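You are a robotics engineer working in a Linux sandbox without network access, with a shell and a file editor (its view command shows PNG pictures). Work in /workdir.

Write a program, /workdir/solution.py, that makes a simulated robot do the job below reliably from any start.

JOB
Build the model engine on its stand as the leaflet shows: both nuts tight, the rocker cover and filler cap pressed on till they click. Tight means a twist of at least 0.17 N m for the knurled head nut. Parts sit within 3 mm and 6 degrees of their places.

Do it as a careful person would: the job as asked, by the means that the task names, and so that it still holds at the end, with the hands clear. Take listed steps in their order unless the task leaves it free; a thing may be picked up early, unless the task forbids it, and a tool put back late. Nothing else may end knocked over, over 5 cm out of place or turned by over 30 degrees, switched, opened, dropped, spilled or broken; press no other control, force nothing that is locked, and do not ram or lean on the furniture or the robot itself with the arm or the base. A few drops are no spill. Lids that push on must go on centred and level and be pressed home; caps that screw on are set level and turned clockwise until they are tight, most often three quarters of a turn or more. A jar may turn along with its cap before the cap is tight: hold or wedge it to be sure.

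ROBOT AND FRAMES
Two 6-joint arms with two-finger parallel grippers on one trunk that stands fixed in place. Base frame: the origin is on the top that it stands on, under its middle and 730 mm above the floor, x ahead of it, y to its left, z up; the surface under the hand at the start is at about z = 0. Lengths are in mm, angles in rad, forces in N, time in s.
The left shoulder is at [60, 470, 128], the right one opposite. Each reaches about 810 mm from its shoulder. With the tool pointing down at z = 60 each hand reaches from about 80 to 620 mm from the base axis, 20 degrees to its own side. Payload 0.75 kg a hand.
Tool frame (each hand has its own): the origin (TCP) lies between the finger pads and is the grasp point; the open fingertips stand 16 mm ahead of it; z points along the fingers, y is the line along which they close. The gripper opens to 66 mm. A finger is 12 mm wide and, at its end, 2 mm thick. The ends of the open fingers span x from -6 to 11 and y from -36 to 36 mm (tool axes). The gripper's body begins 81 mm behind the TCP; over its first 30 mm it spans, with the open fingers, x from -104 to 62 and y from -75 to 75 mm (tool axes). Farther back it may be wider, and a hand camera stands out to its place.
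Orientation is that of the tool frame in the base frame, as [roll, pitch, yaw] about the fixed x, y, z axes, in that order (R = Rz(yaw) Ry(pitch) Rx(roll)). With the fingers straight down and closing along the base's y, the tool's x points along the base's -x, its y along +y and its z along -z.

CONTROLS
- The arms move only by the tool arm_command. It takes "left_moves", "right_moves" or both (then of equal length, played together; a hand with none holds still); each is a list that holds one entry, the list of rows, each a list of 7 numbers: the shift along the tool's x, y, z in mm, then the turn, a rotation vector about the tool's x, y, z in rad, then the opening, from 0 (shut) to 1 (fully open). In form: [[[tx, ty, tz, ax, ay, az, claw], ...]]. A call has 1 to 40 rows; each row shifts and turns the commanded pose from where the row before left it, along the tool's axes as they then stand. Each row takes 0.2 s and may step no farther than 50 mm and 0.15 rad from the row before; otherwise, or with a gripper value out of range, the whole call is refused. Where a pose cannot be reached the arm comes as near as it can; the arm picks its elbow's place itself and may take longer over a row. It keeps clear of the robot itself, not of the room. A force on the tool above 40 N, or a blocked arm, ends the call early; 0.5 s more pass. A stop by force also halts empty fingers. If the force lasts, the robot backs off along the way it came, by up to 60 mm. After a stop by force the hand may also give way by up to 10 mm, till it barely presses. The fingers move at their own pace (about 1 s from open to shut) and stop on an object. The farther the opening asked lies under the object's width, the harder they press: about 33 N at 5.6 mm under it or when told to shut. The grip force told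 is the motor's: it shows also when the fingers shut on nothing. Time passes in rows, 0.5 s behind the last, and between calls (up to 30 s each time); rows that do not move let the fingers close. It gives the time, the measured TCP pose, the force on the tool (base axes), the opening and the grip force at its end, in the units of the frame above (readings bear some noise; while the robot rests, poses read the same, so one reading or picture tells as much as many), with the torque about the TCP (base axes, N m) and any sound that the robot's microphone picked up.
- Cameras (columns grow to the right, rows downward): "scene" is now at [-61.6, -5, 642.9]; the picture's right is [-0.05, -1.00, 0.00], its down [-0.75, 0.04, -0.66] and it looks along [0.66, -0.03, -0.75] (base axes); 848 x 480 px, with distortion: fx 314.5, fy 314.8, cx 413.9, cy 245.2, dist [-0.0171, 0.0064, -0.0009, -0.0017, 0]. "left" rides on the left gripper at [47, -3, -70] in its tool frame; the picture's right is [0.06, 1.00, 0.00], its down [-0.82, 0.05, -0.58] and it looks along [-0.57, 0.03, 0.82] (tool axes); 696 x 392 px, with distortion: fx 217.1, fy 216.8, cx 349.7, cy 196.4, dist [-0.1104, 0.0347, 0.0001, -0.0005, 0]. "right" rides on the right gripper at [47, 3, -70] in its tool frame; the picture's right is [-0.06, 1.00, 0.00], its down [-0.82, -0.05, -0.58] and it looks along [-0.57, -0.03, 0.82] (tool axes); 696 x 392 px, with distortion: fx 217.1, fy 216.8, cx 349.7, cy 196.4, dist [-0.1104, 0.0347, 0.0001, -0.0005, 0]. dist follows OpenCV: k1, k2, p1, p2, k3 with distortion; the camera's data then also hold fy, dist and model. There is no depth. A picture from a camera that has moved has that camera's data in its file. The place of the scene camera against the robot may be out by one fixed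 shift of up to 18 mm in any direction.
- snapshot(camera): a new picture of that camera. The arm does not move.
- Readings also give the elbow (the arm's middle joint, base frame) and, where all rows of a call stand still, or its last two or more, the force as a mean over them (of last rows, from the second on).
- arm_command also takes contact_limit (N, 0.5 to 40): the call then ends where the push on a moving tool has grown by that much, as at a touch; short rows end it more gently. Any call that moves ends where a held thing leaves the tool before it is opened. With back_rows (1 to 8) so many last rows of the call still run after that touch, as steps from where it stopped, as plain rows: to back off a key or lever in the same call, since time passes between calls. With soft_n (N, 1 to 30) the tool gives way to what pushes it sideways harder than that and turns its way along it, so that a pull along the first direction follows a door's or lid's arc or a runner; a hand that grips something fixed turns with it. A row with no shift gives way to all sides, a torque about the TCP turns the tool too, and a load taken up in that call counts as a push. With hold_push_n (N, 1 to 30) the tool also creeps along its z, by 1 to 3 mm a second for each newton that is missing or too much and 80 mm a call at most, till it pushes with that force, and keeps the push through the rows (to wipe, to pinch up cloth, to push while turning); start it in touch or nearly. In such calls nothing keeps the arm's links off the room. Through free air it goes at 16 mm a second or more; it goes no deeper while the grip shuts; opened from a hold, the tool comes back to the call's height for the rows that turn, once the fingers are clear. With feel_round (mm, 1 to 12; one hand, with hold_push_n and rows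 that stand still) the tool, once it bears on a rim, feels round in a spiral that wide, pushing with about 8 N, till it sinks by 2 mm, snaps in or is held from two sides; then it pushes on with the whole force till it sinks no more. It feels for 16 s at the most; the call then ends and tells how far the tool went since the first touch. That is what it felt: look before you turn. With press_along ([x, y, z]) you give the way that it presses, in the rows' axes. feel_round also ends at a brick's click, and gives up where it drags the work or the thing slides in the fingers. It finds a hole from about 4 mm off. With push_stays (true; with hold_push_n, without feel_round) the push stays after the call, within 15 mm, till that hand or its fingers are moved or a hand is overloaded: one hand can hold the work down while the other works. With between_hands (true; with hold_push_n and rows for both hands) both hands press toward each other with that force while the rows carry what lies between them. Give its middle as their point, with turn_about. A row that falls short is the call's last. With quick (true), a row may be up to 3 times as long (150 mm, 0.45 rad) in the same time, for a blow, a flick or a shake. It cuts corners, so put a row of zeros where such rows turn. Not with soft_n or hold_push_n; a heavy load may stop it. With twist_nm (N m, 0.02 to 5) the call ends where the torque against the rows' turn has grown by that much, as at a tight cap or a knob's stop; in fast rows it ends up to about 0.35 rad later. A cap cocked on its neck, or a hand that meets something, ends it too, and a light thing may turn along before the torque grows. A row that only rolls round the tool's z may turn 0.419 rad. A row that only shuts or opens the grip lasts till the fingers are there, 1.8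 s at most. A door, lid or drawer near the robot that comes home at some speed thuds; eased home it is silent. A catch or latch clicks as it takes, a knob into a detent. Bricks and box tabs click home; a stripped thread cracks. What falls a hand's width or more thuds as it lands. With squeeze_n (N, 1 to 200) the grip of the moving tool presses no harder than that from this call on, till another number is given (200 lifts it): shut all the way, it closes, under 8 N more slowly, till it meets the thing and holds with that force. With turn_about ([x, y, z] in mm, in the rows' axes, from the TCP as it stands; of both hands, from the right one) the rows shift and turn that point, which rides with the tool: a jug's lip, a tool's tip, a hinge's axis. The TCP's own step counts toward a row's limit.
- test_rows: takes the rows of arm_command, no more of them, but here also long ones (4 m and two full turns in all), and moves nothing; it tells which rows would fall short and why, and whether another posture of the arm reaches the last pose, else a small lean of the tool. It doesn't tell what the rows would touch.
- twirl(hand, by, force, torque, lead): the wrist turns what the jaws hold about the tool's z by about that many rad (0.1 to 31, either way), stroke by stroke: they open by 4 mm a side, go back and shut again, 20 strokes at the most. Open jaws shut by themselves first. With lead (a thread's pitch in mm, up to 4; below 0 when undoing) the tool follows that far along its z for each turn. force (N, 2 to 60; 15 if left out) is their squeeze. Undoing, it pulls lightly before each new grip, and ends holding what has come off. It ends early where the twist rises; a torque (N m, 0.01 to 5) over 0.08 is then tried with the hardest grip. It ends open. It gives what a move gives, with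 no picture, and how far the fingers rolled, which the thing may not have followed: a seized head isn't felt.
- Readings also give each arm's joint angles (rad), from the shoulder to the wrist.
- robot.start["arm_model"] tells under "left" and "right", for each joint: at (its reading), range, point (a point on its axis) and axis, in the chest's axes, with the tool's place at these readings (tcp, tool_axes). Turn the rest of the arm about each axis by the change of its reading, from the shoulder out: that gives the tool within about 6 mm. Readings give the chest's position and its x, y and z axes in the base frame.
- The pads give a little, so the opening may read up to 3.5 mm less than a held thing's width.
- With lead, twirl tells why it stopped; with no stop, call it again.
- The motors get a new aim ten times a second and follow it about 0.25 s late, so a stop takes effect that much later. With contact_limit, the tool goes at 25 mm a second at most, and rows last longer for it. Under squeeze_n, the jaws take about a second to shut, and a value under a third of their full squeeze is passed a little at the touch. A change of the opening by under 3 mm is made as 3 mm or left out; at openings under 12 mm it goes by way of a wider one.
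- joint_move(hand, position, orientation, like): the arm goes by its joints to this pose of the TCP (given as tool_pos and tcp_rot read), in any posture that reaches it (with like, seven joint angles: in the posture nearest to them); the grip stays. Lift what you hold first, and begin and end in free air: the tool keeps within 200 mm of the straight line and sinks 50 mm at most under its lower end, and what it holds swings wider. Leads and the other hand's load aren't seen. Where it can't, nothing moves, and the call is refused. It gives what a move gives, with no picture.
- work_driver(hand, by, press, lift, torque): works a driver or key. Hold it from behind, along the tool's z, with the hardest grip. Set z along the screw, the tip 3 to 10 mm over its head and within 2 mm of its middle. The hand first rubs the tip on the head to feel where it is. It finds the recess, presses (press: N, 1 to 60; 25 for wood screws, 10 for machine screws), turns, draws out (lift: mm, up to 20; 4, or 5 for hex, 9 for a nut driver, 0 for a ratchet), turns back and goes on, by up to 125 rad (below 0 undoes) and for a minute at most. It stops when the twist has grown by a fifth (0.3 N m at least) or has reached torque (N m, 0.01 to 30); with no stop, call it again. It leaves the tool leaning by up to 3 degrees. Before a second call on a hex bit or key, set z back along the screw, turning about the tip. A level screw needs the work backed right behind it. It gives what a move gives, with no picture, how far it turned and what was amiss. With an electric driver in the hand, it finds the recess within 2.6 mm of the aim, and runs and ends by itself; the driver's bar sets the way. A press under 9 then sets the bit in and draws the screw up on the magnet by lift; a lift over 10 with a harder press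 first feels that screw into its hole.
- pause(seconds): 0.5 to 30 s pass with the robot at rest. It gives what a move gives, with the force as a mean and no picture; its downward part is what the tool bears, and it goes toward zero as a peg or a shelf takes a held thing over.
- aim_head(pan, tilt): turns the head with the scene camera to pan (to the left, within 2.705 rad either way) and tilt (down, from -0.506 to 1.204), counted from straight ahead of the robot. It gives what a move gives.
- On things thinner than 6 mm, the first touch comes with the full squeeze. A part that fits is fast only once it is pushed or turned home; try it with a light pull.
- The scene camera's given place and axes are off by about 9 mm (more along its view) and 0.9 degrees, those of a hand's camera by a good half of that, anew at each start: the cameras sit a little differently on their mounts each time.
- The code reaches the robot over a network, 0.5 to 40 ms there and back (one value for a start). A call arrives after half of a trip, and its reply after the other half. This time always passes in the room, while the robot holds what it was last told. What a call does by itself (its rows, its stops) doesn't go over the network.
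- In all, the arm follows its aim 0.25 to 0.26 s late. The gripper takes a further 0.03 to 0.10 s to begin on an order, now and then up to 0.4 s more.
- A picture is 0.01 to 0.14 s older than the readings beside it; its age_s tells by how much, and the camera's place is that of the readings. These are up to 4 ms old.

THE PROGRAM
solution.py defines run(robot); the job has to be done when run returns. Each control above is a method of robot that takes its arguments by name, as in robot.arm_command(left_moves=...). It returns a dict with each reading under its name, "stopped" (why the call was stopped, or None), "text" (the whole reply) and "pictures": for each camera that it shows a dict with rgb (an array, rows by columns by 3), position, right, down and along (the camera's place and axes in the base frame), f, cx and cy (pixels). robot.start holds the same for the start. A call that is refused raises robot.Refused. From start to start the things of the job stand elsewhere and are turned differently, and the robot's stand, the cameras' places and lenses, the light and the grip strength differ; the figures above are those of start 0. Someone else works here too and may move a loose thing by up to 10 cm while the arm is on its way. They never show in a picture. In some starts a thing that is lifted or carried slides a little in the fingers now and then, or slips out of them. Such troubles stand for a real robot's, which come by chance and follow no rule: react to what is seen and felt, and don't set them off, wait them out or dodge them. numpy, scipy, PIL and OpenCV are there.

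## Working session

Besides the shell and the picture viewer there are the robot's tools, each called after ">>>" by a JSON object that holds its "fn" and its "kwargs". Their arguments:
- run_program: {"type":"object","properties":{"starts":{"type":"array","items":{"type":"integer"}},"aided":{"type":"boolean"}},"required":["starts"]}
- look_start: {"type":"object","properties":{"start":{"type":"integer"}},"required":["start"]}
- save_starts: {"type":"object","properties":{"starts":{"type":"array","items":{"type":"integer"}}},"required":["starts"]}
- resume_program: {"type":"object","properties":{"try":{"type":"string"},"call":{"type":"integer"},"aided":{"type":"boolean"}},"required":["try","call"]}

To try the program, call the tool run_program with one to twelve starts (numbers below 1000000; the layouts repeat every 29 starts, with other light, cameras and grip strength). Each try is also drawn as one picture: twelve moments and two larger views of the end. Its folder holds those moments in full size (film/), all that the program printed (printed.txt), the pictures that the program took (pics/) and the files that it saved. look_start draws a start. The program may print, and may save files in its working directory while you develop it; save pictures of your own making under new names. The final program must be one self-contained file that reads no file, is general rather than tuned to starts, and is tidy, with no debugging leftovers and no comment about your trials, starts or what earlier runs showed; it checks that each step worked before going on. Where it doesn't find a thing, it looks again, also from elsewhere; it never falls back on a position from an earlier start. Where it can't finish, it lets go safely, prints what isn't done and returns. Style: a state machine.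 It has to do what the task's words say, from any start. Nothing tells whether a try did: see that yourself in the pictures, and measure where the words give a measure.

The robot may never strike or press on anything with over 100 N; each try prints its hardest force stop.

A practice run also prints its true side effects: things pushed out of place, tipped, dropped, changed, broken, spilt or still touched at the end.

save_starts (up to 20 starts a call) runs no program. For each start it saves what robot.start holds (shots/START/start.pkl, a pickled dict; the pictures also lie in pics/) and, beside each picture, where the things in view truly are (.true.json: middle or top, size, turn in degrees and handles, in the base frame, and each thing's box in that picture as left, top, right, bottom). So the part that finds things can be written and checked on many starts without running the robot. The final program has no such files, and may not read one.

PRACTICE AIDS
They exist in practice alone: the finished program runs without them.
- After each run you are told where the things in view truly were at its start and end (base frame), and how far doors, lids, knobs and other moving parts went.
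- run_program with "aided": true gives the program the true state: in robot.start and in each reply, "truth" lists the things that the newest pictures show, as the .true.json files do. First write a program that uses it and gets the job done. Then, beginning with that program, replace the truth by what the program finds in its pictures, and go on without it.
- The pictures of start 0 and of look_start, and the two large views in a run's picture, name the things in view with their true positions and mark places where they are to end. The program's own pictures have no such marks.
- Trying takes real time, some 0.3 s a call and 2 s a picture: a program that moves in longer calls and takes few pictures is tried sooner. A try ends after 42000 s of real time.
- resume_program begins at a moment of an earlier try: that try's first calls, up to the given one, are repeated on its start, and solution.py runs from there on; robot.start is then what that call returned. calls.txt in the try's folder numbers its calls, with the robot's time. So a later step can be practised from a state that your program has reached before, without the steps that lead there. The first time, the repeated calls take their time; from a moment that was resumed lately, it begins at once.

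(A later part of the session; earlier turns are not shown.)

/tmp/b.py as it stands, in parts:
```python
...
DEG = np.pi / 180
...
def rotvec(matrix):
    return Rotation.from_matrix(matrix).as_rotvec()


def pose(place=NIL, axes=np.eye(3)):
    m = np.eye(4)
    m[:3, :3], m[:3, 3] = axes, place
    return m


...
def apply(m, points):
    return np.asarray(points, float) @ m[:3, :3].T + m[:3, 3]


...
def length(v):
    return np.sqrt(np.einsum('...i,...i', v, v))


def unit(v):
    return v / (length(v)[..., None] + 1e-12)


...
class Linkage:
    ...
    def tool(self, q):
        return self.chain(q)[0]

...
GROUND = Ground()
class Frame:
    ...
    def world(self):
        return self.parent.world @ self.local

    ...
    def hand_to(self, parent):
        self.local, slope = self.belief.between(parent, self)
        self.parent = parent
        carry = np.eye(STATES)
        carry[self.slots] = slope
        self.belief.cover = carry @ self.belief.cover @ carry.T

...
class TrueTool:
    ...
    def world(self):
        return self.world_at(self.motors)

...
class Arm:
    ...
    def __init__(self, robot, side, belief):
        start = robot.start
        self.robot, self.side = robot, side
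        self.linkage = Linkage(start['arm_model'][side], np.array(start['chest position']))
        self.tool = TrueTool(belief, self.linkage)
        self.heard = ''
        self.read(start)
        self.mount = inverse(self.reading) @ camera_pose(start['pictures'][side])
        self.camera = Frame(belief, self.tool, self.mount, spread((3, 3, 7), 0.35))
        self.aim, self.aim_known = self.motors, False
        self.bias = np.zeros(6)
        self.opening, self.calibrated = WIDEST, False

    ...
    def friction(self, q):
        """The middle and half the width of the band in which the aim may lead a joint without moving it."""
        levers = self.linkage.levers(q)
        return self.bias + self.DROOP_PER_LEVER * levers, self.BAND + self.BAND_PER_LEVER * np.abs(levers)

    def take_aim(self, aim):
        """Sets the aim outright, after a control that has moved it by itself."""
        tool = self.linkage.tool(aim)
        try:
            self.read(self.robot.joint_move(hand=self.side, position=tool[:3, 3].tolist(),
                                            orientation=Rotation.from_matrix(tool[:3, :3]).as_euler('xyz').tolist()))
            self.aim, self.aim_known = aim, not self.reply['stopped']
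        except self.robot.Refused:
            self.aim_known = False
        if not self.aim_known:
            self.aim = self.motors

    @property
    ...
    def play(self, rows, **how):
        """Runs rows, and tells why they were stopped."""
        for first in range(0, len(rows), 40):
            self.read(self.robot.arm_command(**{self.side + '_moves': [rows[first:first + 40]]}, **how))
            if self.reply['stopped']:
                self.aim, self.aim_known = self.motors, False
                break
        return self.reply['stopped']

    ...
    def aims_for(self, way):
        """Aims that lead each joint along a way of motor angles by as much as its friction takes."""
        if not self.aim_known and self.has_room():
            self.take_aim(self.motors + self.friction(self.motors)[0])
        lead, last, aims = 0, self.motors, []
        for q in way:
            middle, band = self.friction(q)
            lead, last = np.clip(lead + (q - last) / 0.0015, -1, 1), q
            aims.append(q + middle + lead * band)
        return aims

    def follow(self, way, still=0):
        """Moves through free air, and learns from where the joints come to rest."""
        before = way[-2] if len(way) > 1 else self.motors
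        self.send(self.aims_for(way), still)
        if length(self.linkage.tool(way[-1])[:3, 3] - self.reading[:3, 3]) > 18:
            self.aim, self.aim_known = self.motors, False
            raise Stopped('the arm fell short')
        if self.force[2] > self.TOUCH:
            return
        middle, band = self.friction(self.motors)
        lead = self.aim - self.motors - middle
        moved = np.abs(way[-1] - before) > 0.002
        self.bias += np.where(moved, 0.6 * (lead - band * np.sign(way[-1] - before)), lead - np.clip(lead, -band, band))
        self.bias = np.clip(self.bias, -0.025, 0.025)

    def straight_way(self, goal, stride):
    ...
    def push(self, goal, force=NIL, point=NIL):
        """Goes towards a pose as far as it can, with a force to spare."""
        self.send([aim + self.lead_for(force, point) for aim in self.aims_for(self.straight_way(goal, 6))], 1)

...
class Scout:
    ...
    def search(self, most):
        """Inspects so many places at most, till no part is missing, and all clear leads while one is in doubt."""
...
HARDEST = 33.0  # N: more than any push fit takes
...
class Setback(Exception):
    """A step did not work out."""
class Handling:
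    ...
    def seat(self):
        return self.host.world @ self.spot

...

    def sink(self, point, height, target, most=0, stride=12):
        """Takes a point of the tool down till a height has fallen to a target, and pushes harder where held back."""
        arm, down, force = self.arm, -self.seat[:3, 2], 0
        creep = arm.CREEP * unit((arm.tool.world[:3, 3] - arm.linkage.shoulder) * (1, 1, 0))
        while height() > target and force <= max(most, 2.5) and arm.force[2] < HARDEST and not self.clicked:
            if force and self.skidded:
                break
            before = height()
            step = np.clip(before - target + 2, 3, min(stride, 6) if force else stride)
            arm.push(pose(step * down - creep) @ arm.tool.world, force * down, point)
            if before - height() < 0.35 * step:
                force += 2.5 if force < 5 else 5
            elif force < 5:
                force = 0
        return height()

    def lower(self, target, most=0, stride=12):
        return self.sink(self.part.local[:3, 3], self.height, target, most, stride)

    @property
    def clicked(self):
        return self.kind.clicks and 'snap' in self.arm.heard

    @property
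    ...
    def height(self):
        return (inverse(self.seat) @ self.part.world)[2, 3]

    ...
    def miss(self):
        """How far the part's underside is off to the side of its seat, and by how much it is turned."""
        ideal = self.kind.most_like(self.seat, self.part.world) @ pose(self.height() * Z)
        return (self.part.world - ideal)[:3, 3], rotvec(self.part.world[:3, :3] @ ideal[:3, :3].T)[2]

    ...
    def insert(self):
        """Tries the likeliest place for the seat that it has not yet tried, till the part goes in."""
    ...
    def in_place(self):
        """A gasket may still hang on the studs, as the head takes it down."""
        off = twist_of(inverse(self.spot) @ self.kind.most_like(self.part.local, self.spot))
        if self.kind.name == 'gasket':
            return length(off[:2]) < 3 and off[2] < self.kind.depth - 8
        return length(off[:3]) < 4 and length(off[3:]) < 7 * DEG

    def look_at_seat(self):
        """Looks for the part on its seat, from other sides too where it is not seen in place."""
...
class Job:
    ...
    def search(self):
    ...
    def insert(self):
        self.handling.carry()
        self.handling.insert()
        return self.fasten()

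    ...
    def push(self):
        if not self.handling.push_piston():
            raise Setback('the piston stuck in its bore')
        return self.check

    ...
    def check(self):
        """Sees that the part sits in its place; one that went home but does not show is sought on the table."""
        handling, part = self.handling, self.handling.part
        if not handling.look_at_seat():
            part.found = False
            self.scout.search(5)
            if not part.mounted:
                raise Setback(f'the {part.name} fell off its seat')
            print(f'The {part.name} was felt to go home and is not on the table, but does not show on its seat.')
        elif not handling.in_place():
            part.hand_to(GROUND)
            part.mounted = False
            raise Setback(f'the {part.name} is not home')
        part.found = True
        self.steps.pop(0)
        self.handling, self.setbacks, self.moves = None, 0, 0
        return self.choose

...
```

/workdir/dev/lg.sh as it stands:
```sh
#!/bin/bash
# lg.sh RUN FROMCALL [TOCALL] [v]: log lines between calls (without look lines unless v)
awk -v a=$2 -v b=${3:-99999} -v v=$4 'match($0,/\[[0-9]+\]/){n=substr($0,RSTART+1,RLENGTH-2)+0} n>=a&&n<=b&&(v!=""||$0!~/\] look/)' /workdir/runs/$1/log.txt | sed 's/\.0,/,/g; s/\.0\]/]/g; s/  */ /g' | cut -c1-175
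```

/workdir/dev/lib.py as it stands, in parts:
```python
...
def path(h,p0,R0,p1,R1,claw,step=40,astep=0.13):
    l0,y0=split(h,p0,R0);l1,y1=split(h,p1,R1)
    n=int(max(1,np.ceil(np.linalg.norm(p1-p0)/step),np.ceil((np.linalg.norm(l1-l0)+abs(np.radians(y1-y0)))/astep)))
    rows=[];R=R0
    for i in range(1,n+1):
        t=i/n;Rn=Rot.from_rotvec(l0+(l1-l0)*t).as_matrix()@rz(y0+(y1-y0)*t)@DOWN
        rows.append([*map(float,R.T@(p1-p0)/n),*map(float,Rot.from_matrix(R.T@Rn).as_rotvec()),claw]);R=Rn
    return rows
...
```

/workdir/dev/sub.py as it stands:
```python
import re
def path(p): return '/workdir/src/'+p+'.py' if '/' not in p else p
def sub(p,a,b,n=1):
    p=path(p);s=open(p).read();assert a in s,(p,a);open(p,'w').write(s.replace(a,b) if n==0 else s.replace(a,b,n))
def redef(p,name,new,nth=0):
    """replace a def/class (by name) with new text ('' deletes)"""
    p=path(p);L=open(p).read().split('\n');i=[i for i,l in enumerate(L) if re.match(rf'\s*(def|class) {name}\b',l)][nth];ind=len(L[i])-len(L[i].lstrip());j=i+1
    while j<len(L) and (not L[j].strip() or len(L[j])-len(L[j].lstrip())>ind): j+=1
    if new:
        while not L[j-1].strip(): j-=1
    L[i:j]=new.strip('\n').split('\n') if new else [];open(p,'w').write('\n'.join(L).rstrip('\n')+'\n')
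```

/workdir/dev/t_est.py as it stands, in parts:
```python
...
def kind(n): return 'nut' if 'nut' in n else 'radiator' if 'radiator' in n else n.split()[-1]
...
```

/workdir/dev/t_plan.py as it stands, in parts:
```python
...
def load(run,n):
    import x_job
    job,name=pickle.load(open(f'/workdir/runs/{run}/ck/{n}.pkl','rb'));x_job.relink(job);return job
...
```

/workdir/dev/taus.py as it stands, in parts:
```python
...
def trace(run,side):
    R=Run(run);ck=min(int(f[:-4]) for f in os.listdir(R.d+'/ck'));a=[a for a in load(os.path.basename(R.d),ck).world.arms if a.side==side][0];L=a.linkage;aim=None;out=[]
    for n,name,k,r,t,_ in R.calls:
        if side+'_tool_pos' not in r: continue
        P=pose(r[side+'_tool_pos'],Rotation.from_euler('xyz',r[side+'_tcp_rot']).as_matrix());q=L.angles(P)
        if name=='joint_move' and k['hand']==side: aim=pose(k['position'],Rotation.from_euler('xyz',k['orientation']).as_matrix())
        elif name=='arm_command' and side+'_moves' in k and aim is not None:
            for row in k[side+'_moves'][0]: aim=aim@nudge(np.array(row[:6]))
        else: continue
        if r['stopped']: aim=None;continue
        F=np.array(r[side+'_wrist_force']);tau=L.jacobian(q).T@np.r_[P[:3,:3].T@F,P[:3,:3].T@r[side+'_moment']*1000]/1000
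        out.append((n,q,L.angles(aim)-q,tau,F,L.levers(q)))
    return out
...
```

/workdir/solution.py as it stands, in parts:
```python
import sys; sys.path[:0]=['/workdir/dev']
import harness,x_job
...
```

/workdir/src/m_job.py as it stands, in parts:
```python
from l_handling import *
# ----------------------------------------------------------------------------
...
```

```bash
cd /workdir && cat > dev/t_bias.py <<'E'
from t_plan import *
import glob
np.set_printoptions(suppress=True,linewidth=220,precision=1)
for run in sys.argv[1:]:
    cks=sorted(int(os.path.basename(f)[:-4]) for f in glob.glob(f'/workdir/runs/{run}/ck/*.pkl'));out={'left':[],'right':[]}
    for c in cks:
        for a in load(run,c).world.arms:
            d=(a.linkage.tool(a.motors+a.bias)-a.linkage.tool(a.motors))[:3,3];s=f'{abs(a.bias).max()*1e3:.0f}/{length(d):.0f}'
            if not out[a.side] or out[a.side][-1]!=s: out[a.side].append(s)
    for s in out: print(run[-3:],s[0],*out[s])
E
OMP_NUM_THREADS=1 python3 dev/t_bias.py $(cd runs; ls -d 040_*)
```

```text
119 l 0/0 3/1 6/1 5/1 7/2 9/3 14/2 6/2 9/2 10/3 25/3 20/4 13/2 19/2 21/3 16/2 13/3 19/2 15/3 8/2 11/2 25/3 10/3 13/2 25/2 16/4 14/2 6/1 4/1 6/1 3/2 25/2 13/3
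119 r 0/0 3/1 5/1 4/2 6/4 6/1 3/1 5/3 3/3 2/1 12/4 12/3 15/6 20/5 22/5 23/5 20/5 24/5 25/6 25/7 6/1 13/2 3/1 6/4 7/1 4/2 5/2 6/1 2/1 4/2 3/1 7/1 3/1 2/1 3/0 7/2 2/1 4/1 13/1 6/1 4/2 10/1 5/2 6/1 7/2 6/3
124 l 0/0 3/1 7/1 7/3 10/2 12/1 10/4 8/3 12/3 22/3 8/3 6/5 10/5 9/5 6/4 6/2 22/2 6/4 14/3 12/3 12/8 7/3 10/4 5/3 7/4 5/3 10/3 8/4 7/5 4/1 13/3 17/3 9/3 6/4 4/3 8/3 7/3 4/1 12/2 12/3
124 r 0/0 5/1 7/2 9/3 5/3 10/3 6/2 5/3 5/2 7/3 5/1 5/2 5/1 9/1 7/3 6/2 7/2 6/3 11/3 21/5 17/3 17/4 19/3 15/3 14/3 14/2 13/2 15/3 10/2 13/2 11/2 14/2 12/3 4/1 3/2 3/1 10/1 4/2 5/0 6/1 8/1 5/2 7/2 10/1 8/2 3/1 4/1 3/1 6/3 10/1
125 l 0/0 4/2 6/1 4/2 6/2 4/1 8/3 5/4 9/4 10/4 6/2 13/4 8/2 16/3 24/2 11/4 8/2 16/4 14/2 7/1 21/2 11/1 11/3 5/3 13/3 14/2 10/2 8/3 10/3 9/3 11/3 13/3 12/3 9/3 18/3 3/1 12/2 4/1
125 r 0/0 3/1 5/2 4/1 9/3 5/1 4/1 7/1 5/1 4/1 6/1 4/2 3/1 10/1 6/1 5/1 4/2 3/1 20/2 17/2 12/3 15/2 25/4 24/3 25/4 25/3 25/4 25/3 25/4 25/3 17/5 25/6 18/5 14/4 25/6
128 l 0/0 5/2 11/2 6/1 6/3 11/4 5/1 12/4 15/5 12/3 4/2 7/2 5/2 13/2 8/3 5/3 9/1 10/1 8/5 8/2 9/3 10/1 6/3 10/5 12/2 4/3 18/4 17/4 10/2 23/5 19/6 23/4 25/3 24/3 25/3 25/4 21/4 6/1 5/2 5/1
128 r 0/0 8/1 5/2 6/1 3/2 12/4 11/4 7/2 5/2 4/1 5/1 7/2 8/2 7/2 4/3 5/3 4/1 8/2 12/3 15/3 9/3 16/3 12/3 13/3 19/3 13/3 10/4 13/4 9/4 7/3 10/3 8/3 3/1 2/1 3/1 4/1 5/2 6/3 5/2 6/1 2/2 5/2 5/3 6/2 11/1 5/1 8/2 4/3
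133 l 0/0 6/2 3/1 4/2 5/1 6/4 3/3 4/2 2/1 10/4 7/2 2/1 6/1 7/3 6/3 10/2 7/3 8/0 6/2 10/2 8/1 7/4 9/4 8/4 5/2 8/4 10/4 10/5 11/3 12/4 19/3 6/2 5/3 4/1
133 r 0/0 4/1 9/3 5/1 6/2 6/1 5/1 8/3 3/1 5/3 7/2 5/1 10/3 12/3 10/2 9/2 5/2 6/3 3/1 2/1 4/1 8/3 11/1 7/2 13/2 13/3 21/5 19/3 23/4 21/4 25/3 25/4 25/3 25/4 25/3 6/1 3/1 4/2 10/1 8/2 4/1 10/2 4/1 3/2 7/3 4/1 15/4 12/3
135 l 0/0 3/0 3/1 11/2 11/3 10/3 6/2 13/2 9/2 4/3 10/2 8/3 7/2 11/2 13/2 9/2 7/1 16/4 7/3 8/2 16/3 23/2 13/4 6/1 16/1 25/1 23/3 15/2 13/2 16/2 23/2 25/1 12/1 10/2 5/1
135 r 0/0 6/3 6/2 5/1 8/3 9/2 4/1 9/3 6/3 8/6 3/1 6/3 8/2 3/1 4/2 8/3 6/1 5/2 4/2 10/3 7/1 6/3 7/3 9/3 21/3 15/5 18/4 16/5 22/5 24/5 20/7 21/5 25/5 4/1 4/2 6/2 8/2 2/1 4/2 10/3 2/1 5/1 7/3 6/2 13/4 4/2
138 l 0/0 4/2 8/2 2/1 4/2 3/2 10/2 9/2 11/3 5/3 2/2 4/2 4/1 6/2 2/1 6/1 3/1 4/2 3/1 8/2 4/2 5/4 3/1 4/2 3/1 5/1 4/1 5/1 19/3 5/1
138 r 0/0 7/2 5/2 2/1 4/1 4/2 3/1 6/3 4/1 5/2 4/2 4/1 8/2 4/1 5/2 8/1 7/1 6/2 8/2 5/1 12/2 5/1 7/3 6/1 8/2 12/3 7/1 8/2 10/2 10/1 8/1 9/2 3/1 3/2 3/0 2/1 3/1 5/2 4/2 3/0 2/1 3/1 5/2 4/2 4/3
140 l 0/0 5/2 4/1 5/1 4/2 4/3 5/3 9/4 9/5 9/3 4/3 6/4 3/1 6/2 9/3 4/1 9/2 10/3 9/6 6/1 7/2 18/2 13/3 5/2 4/2 8/1 8/2 15/1 10/5
140 r 0/0 8/2 3/1 5/1 3/1 9/2 4/1 6/3 8/4 8/3 1/1 10/3 5/2 3/2 11/3 14/3 6/3 3/1 2/1 9/2 2/1 3/1 8/1 10/4 6/3 4/1 2/1 8/2 2/0 3/0 5/1 3/2 2/1 12/1 5/1 5/2 4/1 5/1 2/1 6/1 4/2 2/0 6/1 5/1 8/2 12/2 5/2
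```

```bash
cd /workdir && for d in runs/03[0-9]_* runs/040_*; do echo -n "$(basename $d): "; grep "heard" $d/log.txt 2>/dev/null | sed "s/ None {'heard'://; s/}//; s/arm_command/a/" | tr -d '\n' | cut -c1-200; echo; done; cat src/h_world.py
```

```text
030_start100:   [1379] a 'snap'  [1520] a 'snap'

030_start113: 
032_start107:   [805] a 'snap'  [914] a 'snap'

032_start108:   [1137] a 'snap'  [1177] a 'snap'

032_start112: 
032_start116:   [1080] a 'snap'

033_start112: 
033_start113: 
034_start118: 
034_start145:   [910] a 'snap'  [943] a 'snap'

035_start120:   [896] a 'snap'  [930] a 'snap'

035_start147:   [1176] a 'snap'  [1213] a 'snap'

036_start123:   [959] a 'snap'  [1008] a 'snap'

036_start127: 
037_start117: 
037_start122: 
038_start117:   [864] a 'snap'  [901] a 'snap'

038_start122:   [1093] a 'snap'  [1141] a 'snap'

039_start121:   [1029] a 'snap'

039_start126:   [938] a 'snap'  [972] a 'snap'

039_start132:   [776] a 'snap'  [840] a 'snap'

039_start144:   [731] a 'snap'  [766] a 'snap'

040_start119:   [796] a 'snap'  [877] a 'snap'

040_start124:   [868] a 'snap'  [1003] a 'snap'  [1005] a 'pop'

040_start125: 
040_start128:   [970] a 'snap'  [1002] a 'snap'

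040_start133:   [927] a 'snap'  [955] a 'snap'

040_start135:   [903] a 'snap'  [944] a 'snap'

040_start138:   [779] a 'snap'  [817] a 'snap'

040_start140:   [921] a 'snap'  [995] a 'snap'

from g_arm import *
# ----------------------------------------------------------------------------
# The world: where the parts are believed to be, kept up to date by looking
# ----------------------------------------------------------------------------


NUDGED, SHIFTED = spread((3, 3, 0.3), (0.2, 0.2, 2)), spread((30, 30, 0.5), (0.3, 0.3, 10))
ROLLED = spread((4, 4, 1), (1, 1, 4))


class Part(Frame):
    need = 0.4  # the share of its edges that has to agree with a picture

    def __init__(self, belief, kind):
        super().__init__(belief)
        self.kind, self.name = kind, kind.name
        self.found = self.mounted = False
        self.oversize = Oversize(belief, 0.25 / np.ptp(kind.shape.rows[:, :3], axis=0).max())

    def seen_from(self, camera):
        """The pose at which its shape should show, and its twist for a change of each state."""
        relative, slope = self.belief.between(camera, self)
        nearer = inverse(relative)[:3, 3] - self.kind.height / 2 * Z
        slope[:3, self.oversize.slots] += nearer[:, None]
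        return relative @ pose(self.oversize.share * nearer), slope

    def seat_at(self, spot, sigma):
        self.put(self.parent, self.kind.most_like(spot, self.local), sigma)
        self.mounted = True

    @property
    def shape(self):
        return self.mounted and self.kind.sunk or self.kind.shape_at(self.world)

    @property
    def middle(self):
        return apply(self.world, self.kind.height / 2 * Z)

    @property
    def level(self):
        """The axes in which it has leeway: level ones while it rests on the table."""
        return pose(self.kind.height / 2 * Z, self.world[:3, :3].T) if self.parent is GROUND else np.eye(4)

    @property
    def held(self):
        return isinstance(self.parent, TrueTool)


class View:
    """A picture with the camera that took it."""

    def __init__(self, world, camera, data):
        self.world, self.camera, self.picture = world, camera, Picture(data)
        self.fits = {}
        into = inverse(camera.world)
        for arm in world.arms:
            tool = into @ arm.tool.world
            pieces = [apply(tool, finger_points(arm.width, side)) for side in (-1, 1)]
            if arm.camera is not camera:
                pieces += [apply(tool, corners) for corners in PALM.pieces()]
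                joints = apply(into, arm.linkage.chain(arm.motors)[1])
                pieces += [(joints[i:i + 2, None] + lattice(*[(-28, 28)] * 3)).reshape(-1, 3) for i in (1, 2)]
            for corners in pieces:
                self.picture.paint(self.picture.blocked, corners, 4)

    def others(self, part):
        into = inverse(self.camera.world)
        open_host = part.parent if part and part.kind.sunk else None
        return [(other.shape, into @ other.world, 1.0) for other in self.world.present()
                if other not in (part, open_host)]

    def match(self, part, leeway=None):
        """Fits a part where it is believed to be, with more leeway if it may have moved."""
        relative, slope = part.seen_from(self.camera)
        loose = adjoint(part.level) * (0 if leeway is None else leeway)
        doubt = slope @ part.belief.cover @ slope.T + loose @ loose.T
        return best_fit(self.picture, part.shape, relative, doubt, self.others(part))

    def vouched_for(self, part):
        """Whether a large part that is mounted on it shows clearly where it should."""
        fits = (self.match(other) for other in self.world.present() if other.parent is part and other.kind.spans_studs)
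        return any(fit.count > 50 and fit.share > 0.7 and fit.surprise < 3 for fit in fits)

    def shows(self, part):
        return part in self.fits and self.fits[part].good

    def track(self, part, leeway=None, need=0.0):
        """Takes in where a part shows, and tells whether it did."""
        fit, moved = self.match(part), False
        if leeway is not None and fit.count >= Fit.FEWEST and (fit.share < 0.7 or fit.surprise > 4):
            loose = self.match(part, leeway)
            if loose.share > (1.0 if fit.surprise > 4.5 else 1.15) * fit.share and not self.vouched_for(part):
                fit, moved = loose, True
        self.fits[part] = fit
        fit.good = bool(fit.share > max(need, part.need) + 0.1 * (fit.surprise > 4.5))
        if not fit.good:
            return False
        belief = self.world.belief
        if moved:
            part.loosen(leeway, part.level)
        if fit.surprise > 4.5:
            belief.cover[part.slots, part.slots] += np.outer(fit.shift, fit.shift) / 4
            self.camera.loosen(spread(0.05, 0.03))
            self.camera.parent.relax()
        belief.update(part.seen_from(self.camera)[1], fit.weight, fit.pull)
        return True


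class World:
    def __init__(self, robot):
        self.robot, self.belief = robot, Belief()
        self.arms = [Arm(robot, side, self.belief) for side in ('left', 'right')]
        self.scene, self.whites = Frame(self.belief), {}
        self.board, self.leaflet, self.stand = (Part(self.belief, kind) for kind in (BOARD, LEAFLET, STAND))
        self.parts = [Part(self.belief, kind) for kind in KINDS for _ in kind.seats]
        for arm in self.arms:
            self.check_mount(arm, robot.start['pictures'][arm.side])

    def present(self):
        return [part for part in [self.stand] + self.parts if part.found or part.mounted]

    def named(self, name):
        return next(part for part in [self.stand] + self.parts if part.name == name)

    def check_mount(self, arm, data):
        """Learns how a hand camera really sits from where its own fingers show."""
        relative, slope = self.belief.between(arm.camera, arm.tool)
        fit = best_fit(Picture(data), fingers_shape(arm.width), relative, slope @ self.belief.cover @ slope.T, ())
        if fit.share > 0.6:
            self.belief.update(slope, fit.weight, fit.pull)
        return fit.share > 0.6

    def view(self, arm=None):
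        name = arm.side if arm else 'scene'
        data = self.robot.snapshot(camera=name)['pictures'][name]
        if arm:
            arm.stands_at(camera_pose(data) @ inverse(arm.mount))
        return View(self, arm.camera if arm else self.scene, data)

    def look(self, arm, *focus):
        """Takes a picture, and takes in the parts in focus, each with its leeway, and then the large ones nearby."""
        view = self.view(arm)
        for part, leeway in focus:
            view.track(part, leeway)
        for part in self.present():
            near = arm is None or length(part.middle - view.camera.world[:3, 3]) < 300
            if near and part.kind.ways != ROUND and not part.held and part not in view.fits:
                view.track(part, None, 0.5)
        return view

    def floor_at(self, place):
        return BOARD_TOP * (np.abs(apply(inverse(self.board.world), place)[..., :2]) < BOARD_HALF).all(-1)

    def edge_near(self, place):
        """The way out over the board's nearest edge, and how far beyond it a place lies."""
        local = apply(inverse(self.board.world), place)[:2]
        beyond = np.abs(local) - BOARD_HALF
        return self.board.world[:3, beyond.argmax()] * np.sign(local[beyond.argmax()]), beyond.max()
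```

```bash
cd /workdir && sed -n '/^class Kind/,$p' src/c_kit.py | head -130
```

```text
class Kind:
    """What there is to know of one sort of part."""
    name: str
    shape: Shape
    height: float
    ways: int               # in how many turns about z it looks the same
    width: float = 0        # between the fingers
    pinch: float = 0        # the height at which they take it
    lowest: float = 0       # how far down its side their tips may reach
    host: str = ''          # what it goes onto
    seats: tuple = ()       # its places there
    depth: float = 0        # how far it slides in
    rest: float = 0         # how far over its seat it is let go
    force: float = 0        # how hard it may be pushed to make it start
    clicks: bool = False
    squeeze: float = 200
    lying: Shape = None
    sunk: Shape = None

    @cached_property
    def size(self):
        return length(self.shape.corners[:, :2]).max()

    @property
    def spans_studs(self):
        return self.size > STUDS[1]

    @property
    def has_holder(self):
        return self.name in ('gasket', 'radiator')

    def shape_at(self, world):
        return self.lying if self.lying and abs(world[2, 2]) < 0.7 else self.shape

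    @cached_property
    def alike(self):
        return [spin(2 * np.pi * i / self.ways) for i in range(self.ways)]

    def most_like(self, world, model):
        """Of the poses that look the same as a given one, the nearest to a model."""
        if self.ways == ROUND:
            return pose(world[:3, 3], rot(swing(model[:3, 2], world[:3, 2])) @ model[:3, :3])
        return max((world @ turn for turn in self.alike), key=lambda m: m[:3, 0] @ model[:3, 0])


def on_studs(height, xs=(0,)):
    return dict(host='stand', seats=tuple((x, 0, height) for x in xs), depth=STUD_TOP - height)


ROUND = 24
KINDS = [  # in the order of the leaflet
    Kind('radiator', radiator_shape(), 90, 2, 56, 79, 74, 'stand', ((-97, 0, BASE_TOP),), 10.3, force=10),
    Kind('oil filter', filter_shape(), 34, ROUND, 20, 25, 20, 'stand', ((-52, -42, BASE_TOP),), 10.6, force=20),
    Kind('block', block_shape(), 42, 2, 52, 31, 21, **on_studs(DECK_TOP)),
    Kind('piston', piston_shape(), 24, ROUND, 20, 16, 11, 'block', tuple((x, 0, 17) for x in BORES), 25, rest=15,
         force=20, lying=lying_piston_shape(), sunk=crown_shape()),
    Kind('gasket', gasket_shape(), 1.5, 2, 52, 0.7, -5, **on_studs(BLOCK_TOP), rest=12, squeeze=12),
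    Kind('head', head_shape(), 27, 1, 23, 24, 20.5, **on_studs(GASKET_TOP)),
    Kind('nut', nut_shape(), 14, ROUND, 23, 9, 3, **on_studs(HEAD_TOP, STUDS), rest=6.3),
    Kind('rocker cover', cover_shape(), 17, 2, 34, 9, 3, 'head', ((0, 0, 20),), 7, force=20, clicks=True),
    Kind('filler cap', cap_shape(), 14, ROUND, 17, 7, 3, 'rocker cover', ((0, 0, 17),), 6, force=20, clicks=True),
    Kind('exhaust stack', stack_shape(), 60, ROUND, 18, 33, 25, 'head', ((28, -38.5, 15.5),), 11.5,
         force=20, lying=lying_stack_shape()),
    Kind('air cleaner', cleaner_shape(), 18, ROUND, 41, 8, 3, 'head', ((0, 44, 28),), 10, force=20),
]
STAND = Kind('stand', stand_shape(), 60, 1, 52, 42, 36)
BOARD = Kind('board', board_shape(), BOARD_TOP, 2)
LEAFLET = Kind('leaflet', leaflet_shape(), 256, 1)
PALM, FIXTURES, ROBOT = palm_shape(), fixtures_shape(), robot_shape()
```

```bash
cd /workdir && cat > /tmp/e.py <<'E'
import sys;sys.path.insert(0,'/workdir/dev')
from sub import *
sub('g_arm','''        """Sets the aim outright, after a control that has moved it by itself."""
''','''        """Sets the aim outright, as a stop moves it and the reckoning of it drifts over many rows."""
''')
sub('g_arm','''            self.aim, self.aim_known = aim, not self.reply['stopped']
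        except self.robot.Refused:
            self.aim_known = False
        if not self.aim_known:
            self.aim = self.motors
''','''        except self.robot.Refused:
            return
        self.aim_known, self.bias, self.rows_run = not self.reply['stopped'], np.zeros(6), 0
        self.aim = aim if self.aim_known else self.motors
''')
sub('g_arm','''        self.bias = np.zeros(6)
''','''        self.bias, self.rows_run = np.zeros(6), 0
''')
sub('g_arm','''        """Runs rows, and tells why they were stopped."""
''','''        """Runs rows, and tells why they were stopped."""
        self.rows_run += len(rows)
''')
sub('g_arm','''self.take_aim(self.motors + self.friction(self.motors)[0])''','''self.take_aim(self.motors + self.friction(self.motors)[0] - self.bias)''')
sub('g_arm','''        self.bias = np.clip(self.bias, -0.025, 0.025)
''','''        self.bias = np.clip(self.bias, -0.035, 0.035)
        if self.rows_run > 300 and np.abs(self.bias).max() > 0.016:
            self.aim_known = False
''')
redef('l_handling','sink','''    def sink(self, point, height, target, most=0, stride=12):
        """Takes a point of the tool down till a height has fallen to a target, and pushes harder where held back."""
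        arm, down, force = self.arm, -self.seat[:3, 2], 0
        creep = arm.CREEP * unit((arm.tool.world[:3, 3] - arm.linkage.shoulder) * (1, 1, 0))
        axes = arm.tool.world[:3, :3]
        while height() > target and force <= max(most, 2.5) and arm.force[2] < HARDEST and not self.clicked:
            if force and self.skidded:
                break
            before = height()
            step = np.clip(before - target + 2, 3, min(stride, 6) if force else stride)
            goal = pose(apply(arm.tool.world, point) + step * down - creep - axes @ point, axes)
            arm.push(goal, force * down, point)
            print(f'      sink {step:.1f} F{force} -> {height():.1f}', self.miss()[0], arm.force, round(length(rotvec(axes.T @ arm.tool.world[:3, :3])) / DEG, 1))  # DEBUG
            if before - height() < 0.35 * step:
                force += 2.5 if force < 5 else 5
            else:
                axes, force = arm.tool.world[:3, :3], force * (force >= 5)
        return height()
''')
sub('l_handling','''        return self.kind.clicks and 'snap' in self.arm.heard
''','''        """Whether the part has snapped home, and has not popped out since."""
        return self.kind.clicks and self.arm.heard.rfind('snap') > self.arm.heard.rfind('pop')
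''')
sub('m_job','''        if not handling.look_at_seat():
            part.found = False
            self.scout.search(5)
            if not part.mounted:
                raise Setback(f'the {part.name} fell off its seat')
            print(f'The {part.name} was felt to go home and is not on the table, but does not show on its seat.')
        elif not handling.in_place():
            part.hand_to(GROUND)
            part.mounted = False
            raise Setback(f'the {part.name} is not home')
        part.found = True
''','''        part.found = seen = handling.look_at_seat()
        if not seen:
            self.scout.search(5)
            if not part.mounted:
                raise Setback(f'the {part.name} fell off its seat')
        part.found = True
        if (seen and not handling.in_place()) or (part.kind.clicks and not handling.clicked):
            part.hand_to(GROUND)
            part.mounted = False
            raise Setback(f'the {part.name} is not home')
        if not seen:
            print(f'The {part.name} was felt to go home and is not on the table, but does not show on its seat.')
''')
E
python3 /tmp/e.py && OMP_NUM_THREADS=1 python3 dev/t_plan.py 26 | tail -3; python3 dev/build.py final /tmp/b.py; cat solution.py; dev/lg.sh 040_start124 985 1008
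```

```text
26
lines 2821 unused [] long []
import sys; sys.path[:0]=['/workdir/dev']
import harness,x_job
x_job.STOP[0]=lambda job,name: job.setbacks>=3
def run(robot): harness.main(robot,x_job.body)
 end -0.6 [0.3 0.4 0. ] 0.7
 rim -6.5 [0.2 0.3 0. ] -> -6.5 [0.2 0.3 0. ] 2.0
 align [0.2 0.2 0. ] [0.6 1.3 0. ] 0.0 6.6
 align [0.2 0.2 0. ] [-0.7 0.5 -0. ] -0.0 5.7
 align [0.2 0.2 0. ] [1.1 0.6 0. ] 0.0 4.0
 sink 10.0 F0 -> 4.4 [-0. 0.1 0. ] [3.9 6.5 1.5]
 sink 4.4 F0 -> 0.3 [-0.3 0.1 -0. ] [4.8 7.3 1.8]
 sink 5.0 F0 -> 0.1 [-0.1 0.3 0. ] [4.3 6.4 4.1]
 sink 5.0 F2.5 -> 0.1 [-0.2 0.2 -0. ] [4.4 6.5 5.5]
 sink 5.0 F5.0 -> 0.1 [-0.1 0.1 0. ] [3.4 6. 9.5]
 sink 5.0 F10.0 -> -0.1 [-0.1 0.2 0. ] [ 2.6 5.3 13. ]
 sink 4.9 F15.0 -> -0.6 [-0.2 0.4 0. ] [ 3.1 5.2 17.5]
 sink 4.4 F20.0 -> -0.4 [-0.2 0.4 0. ] [ 1.1 3.2 22. ]
 [1003] arm_command None {'heard': 'snap'}
 sink 4.6 F25.0 -> -0.3 [-0.2 0.4 0. ] [ 3.5 7.5 30.5]
 end -0.2 [0.2 0.3 0. ] 0.8
 [1005] arm_command None {'heard': 'pop'}
== [1005] t=1176 real=3130 CHECK filler cap me [364.1 -47.1 140.8] z133.8 y45.1 T0.8 | true [362, -49, 141] [134, 149] y-178.0 T4
 share 0.89
 seated True [ 0.4 -0.2 0.1 0. 0. 0. ]
 seated True [ 0.4 -0.2 0.1 0. 0. 0. ]
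== [1007] t=1178 real=3134 CHOOSE exhaust stack 
== [1007] t=1178 real=3134 PICK exhaust stack me [ 249.3 -336.7 39.1] z9.1 y-0.2 T0.0 | true [248, -338, 39] [9, 69] y-129.0 T0
 move exhaust stack right cost 0.5 mounts True lean [0, 1] goal [325.6 -74.4 111.7] T1
```

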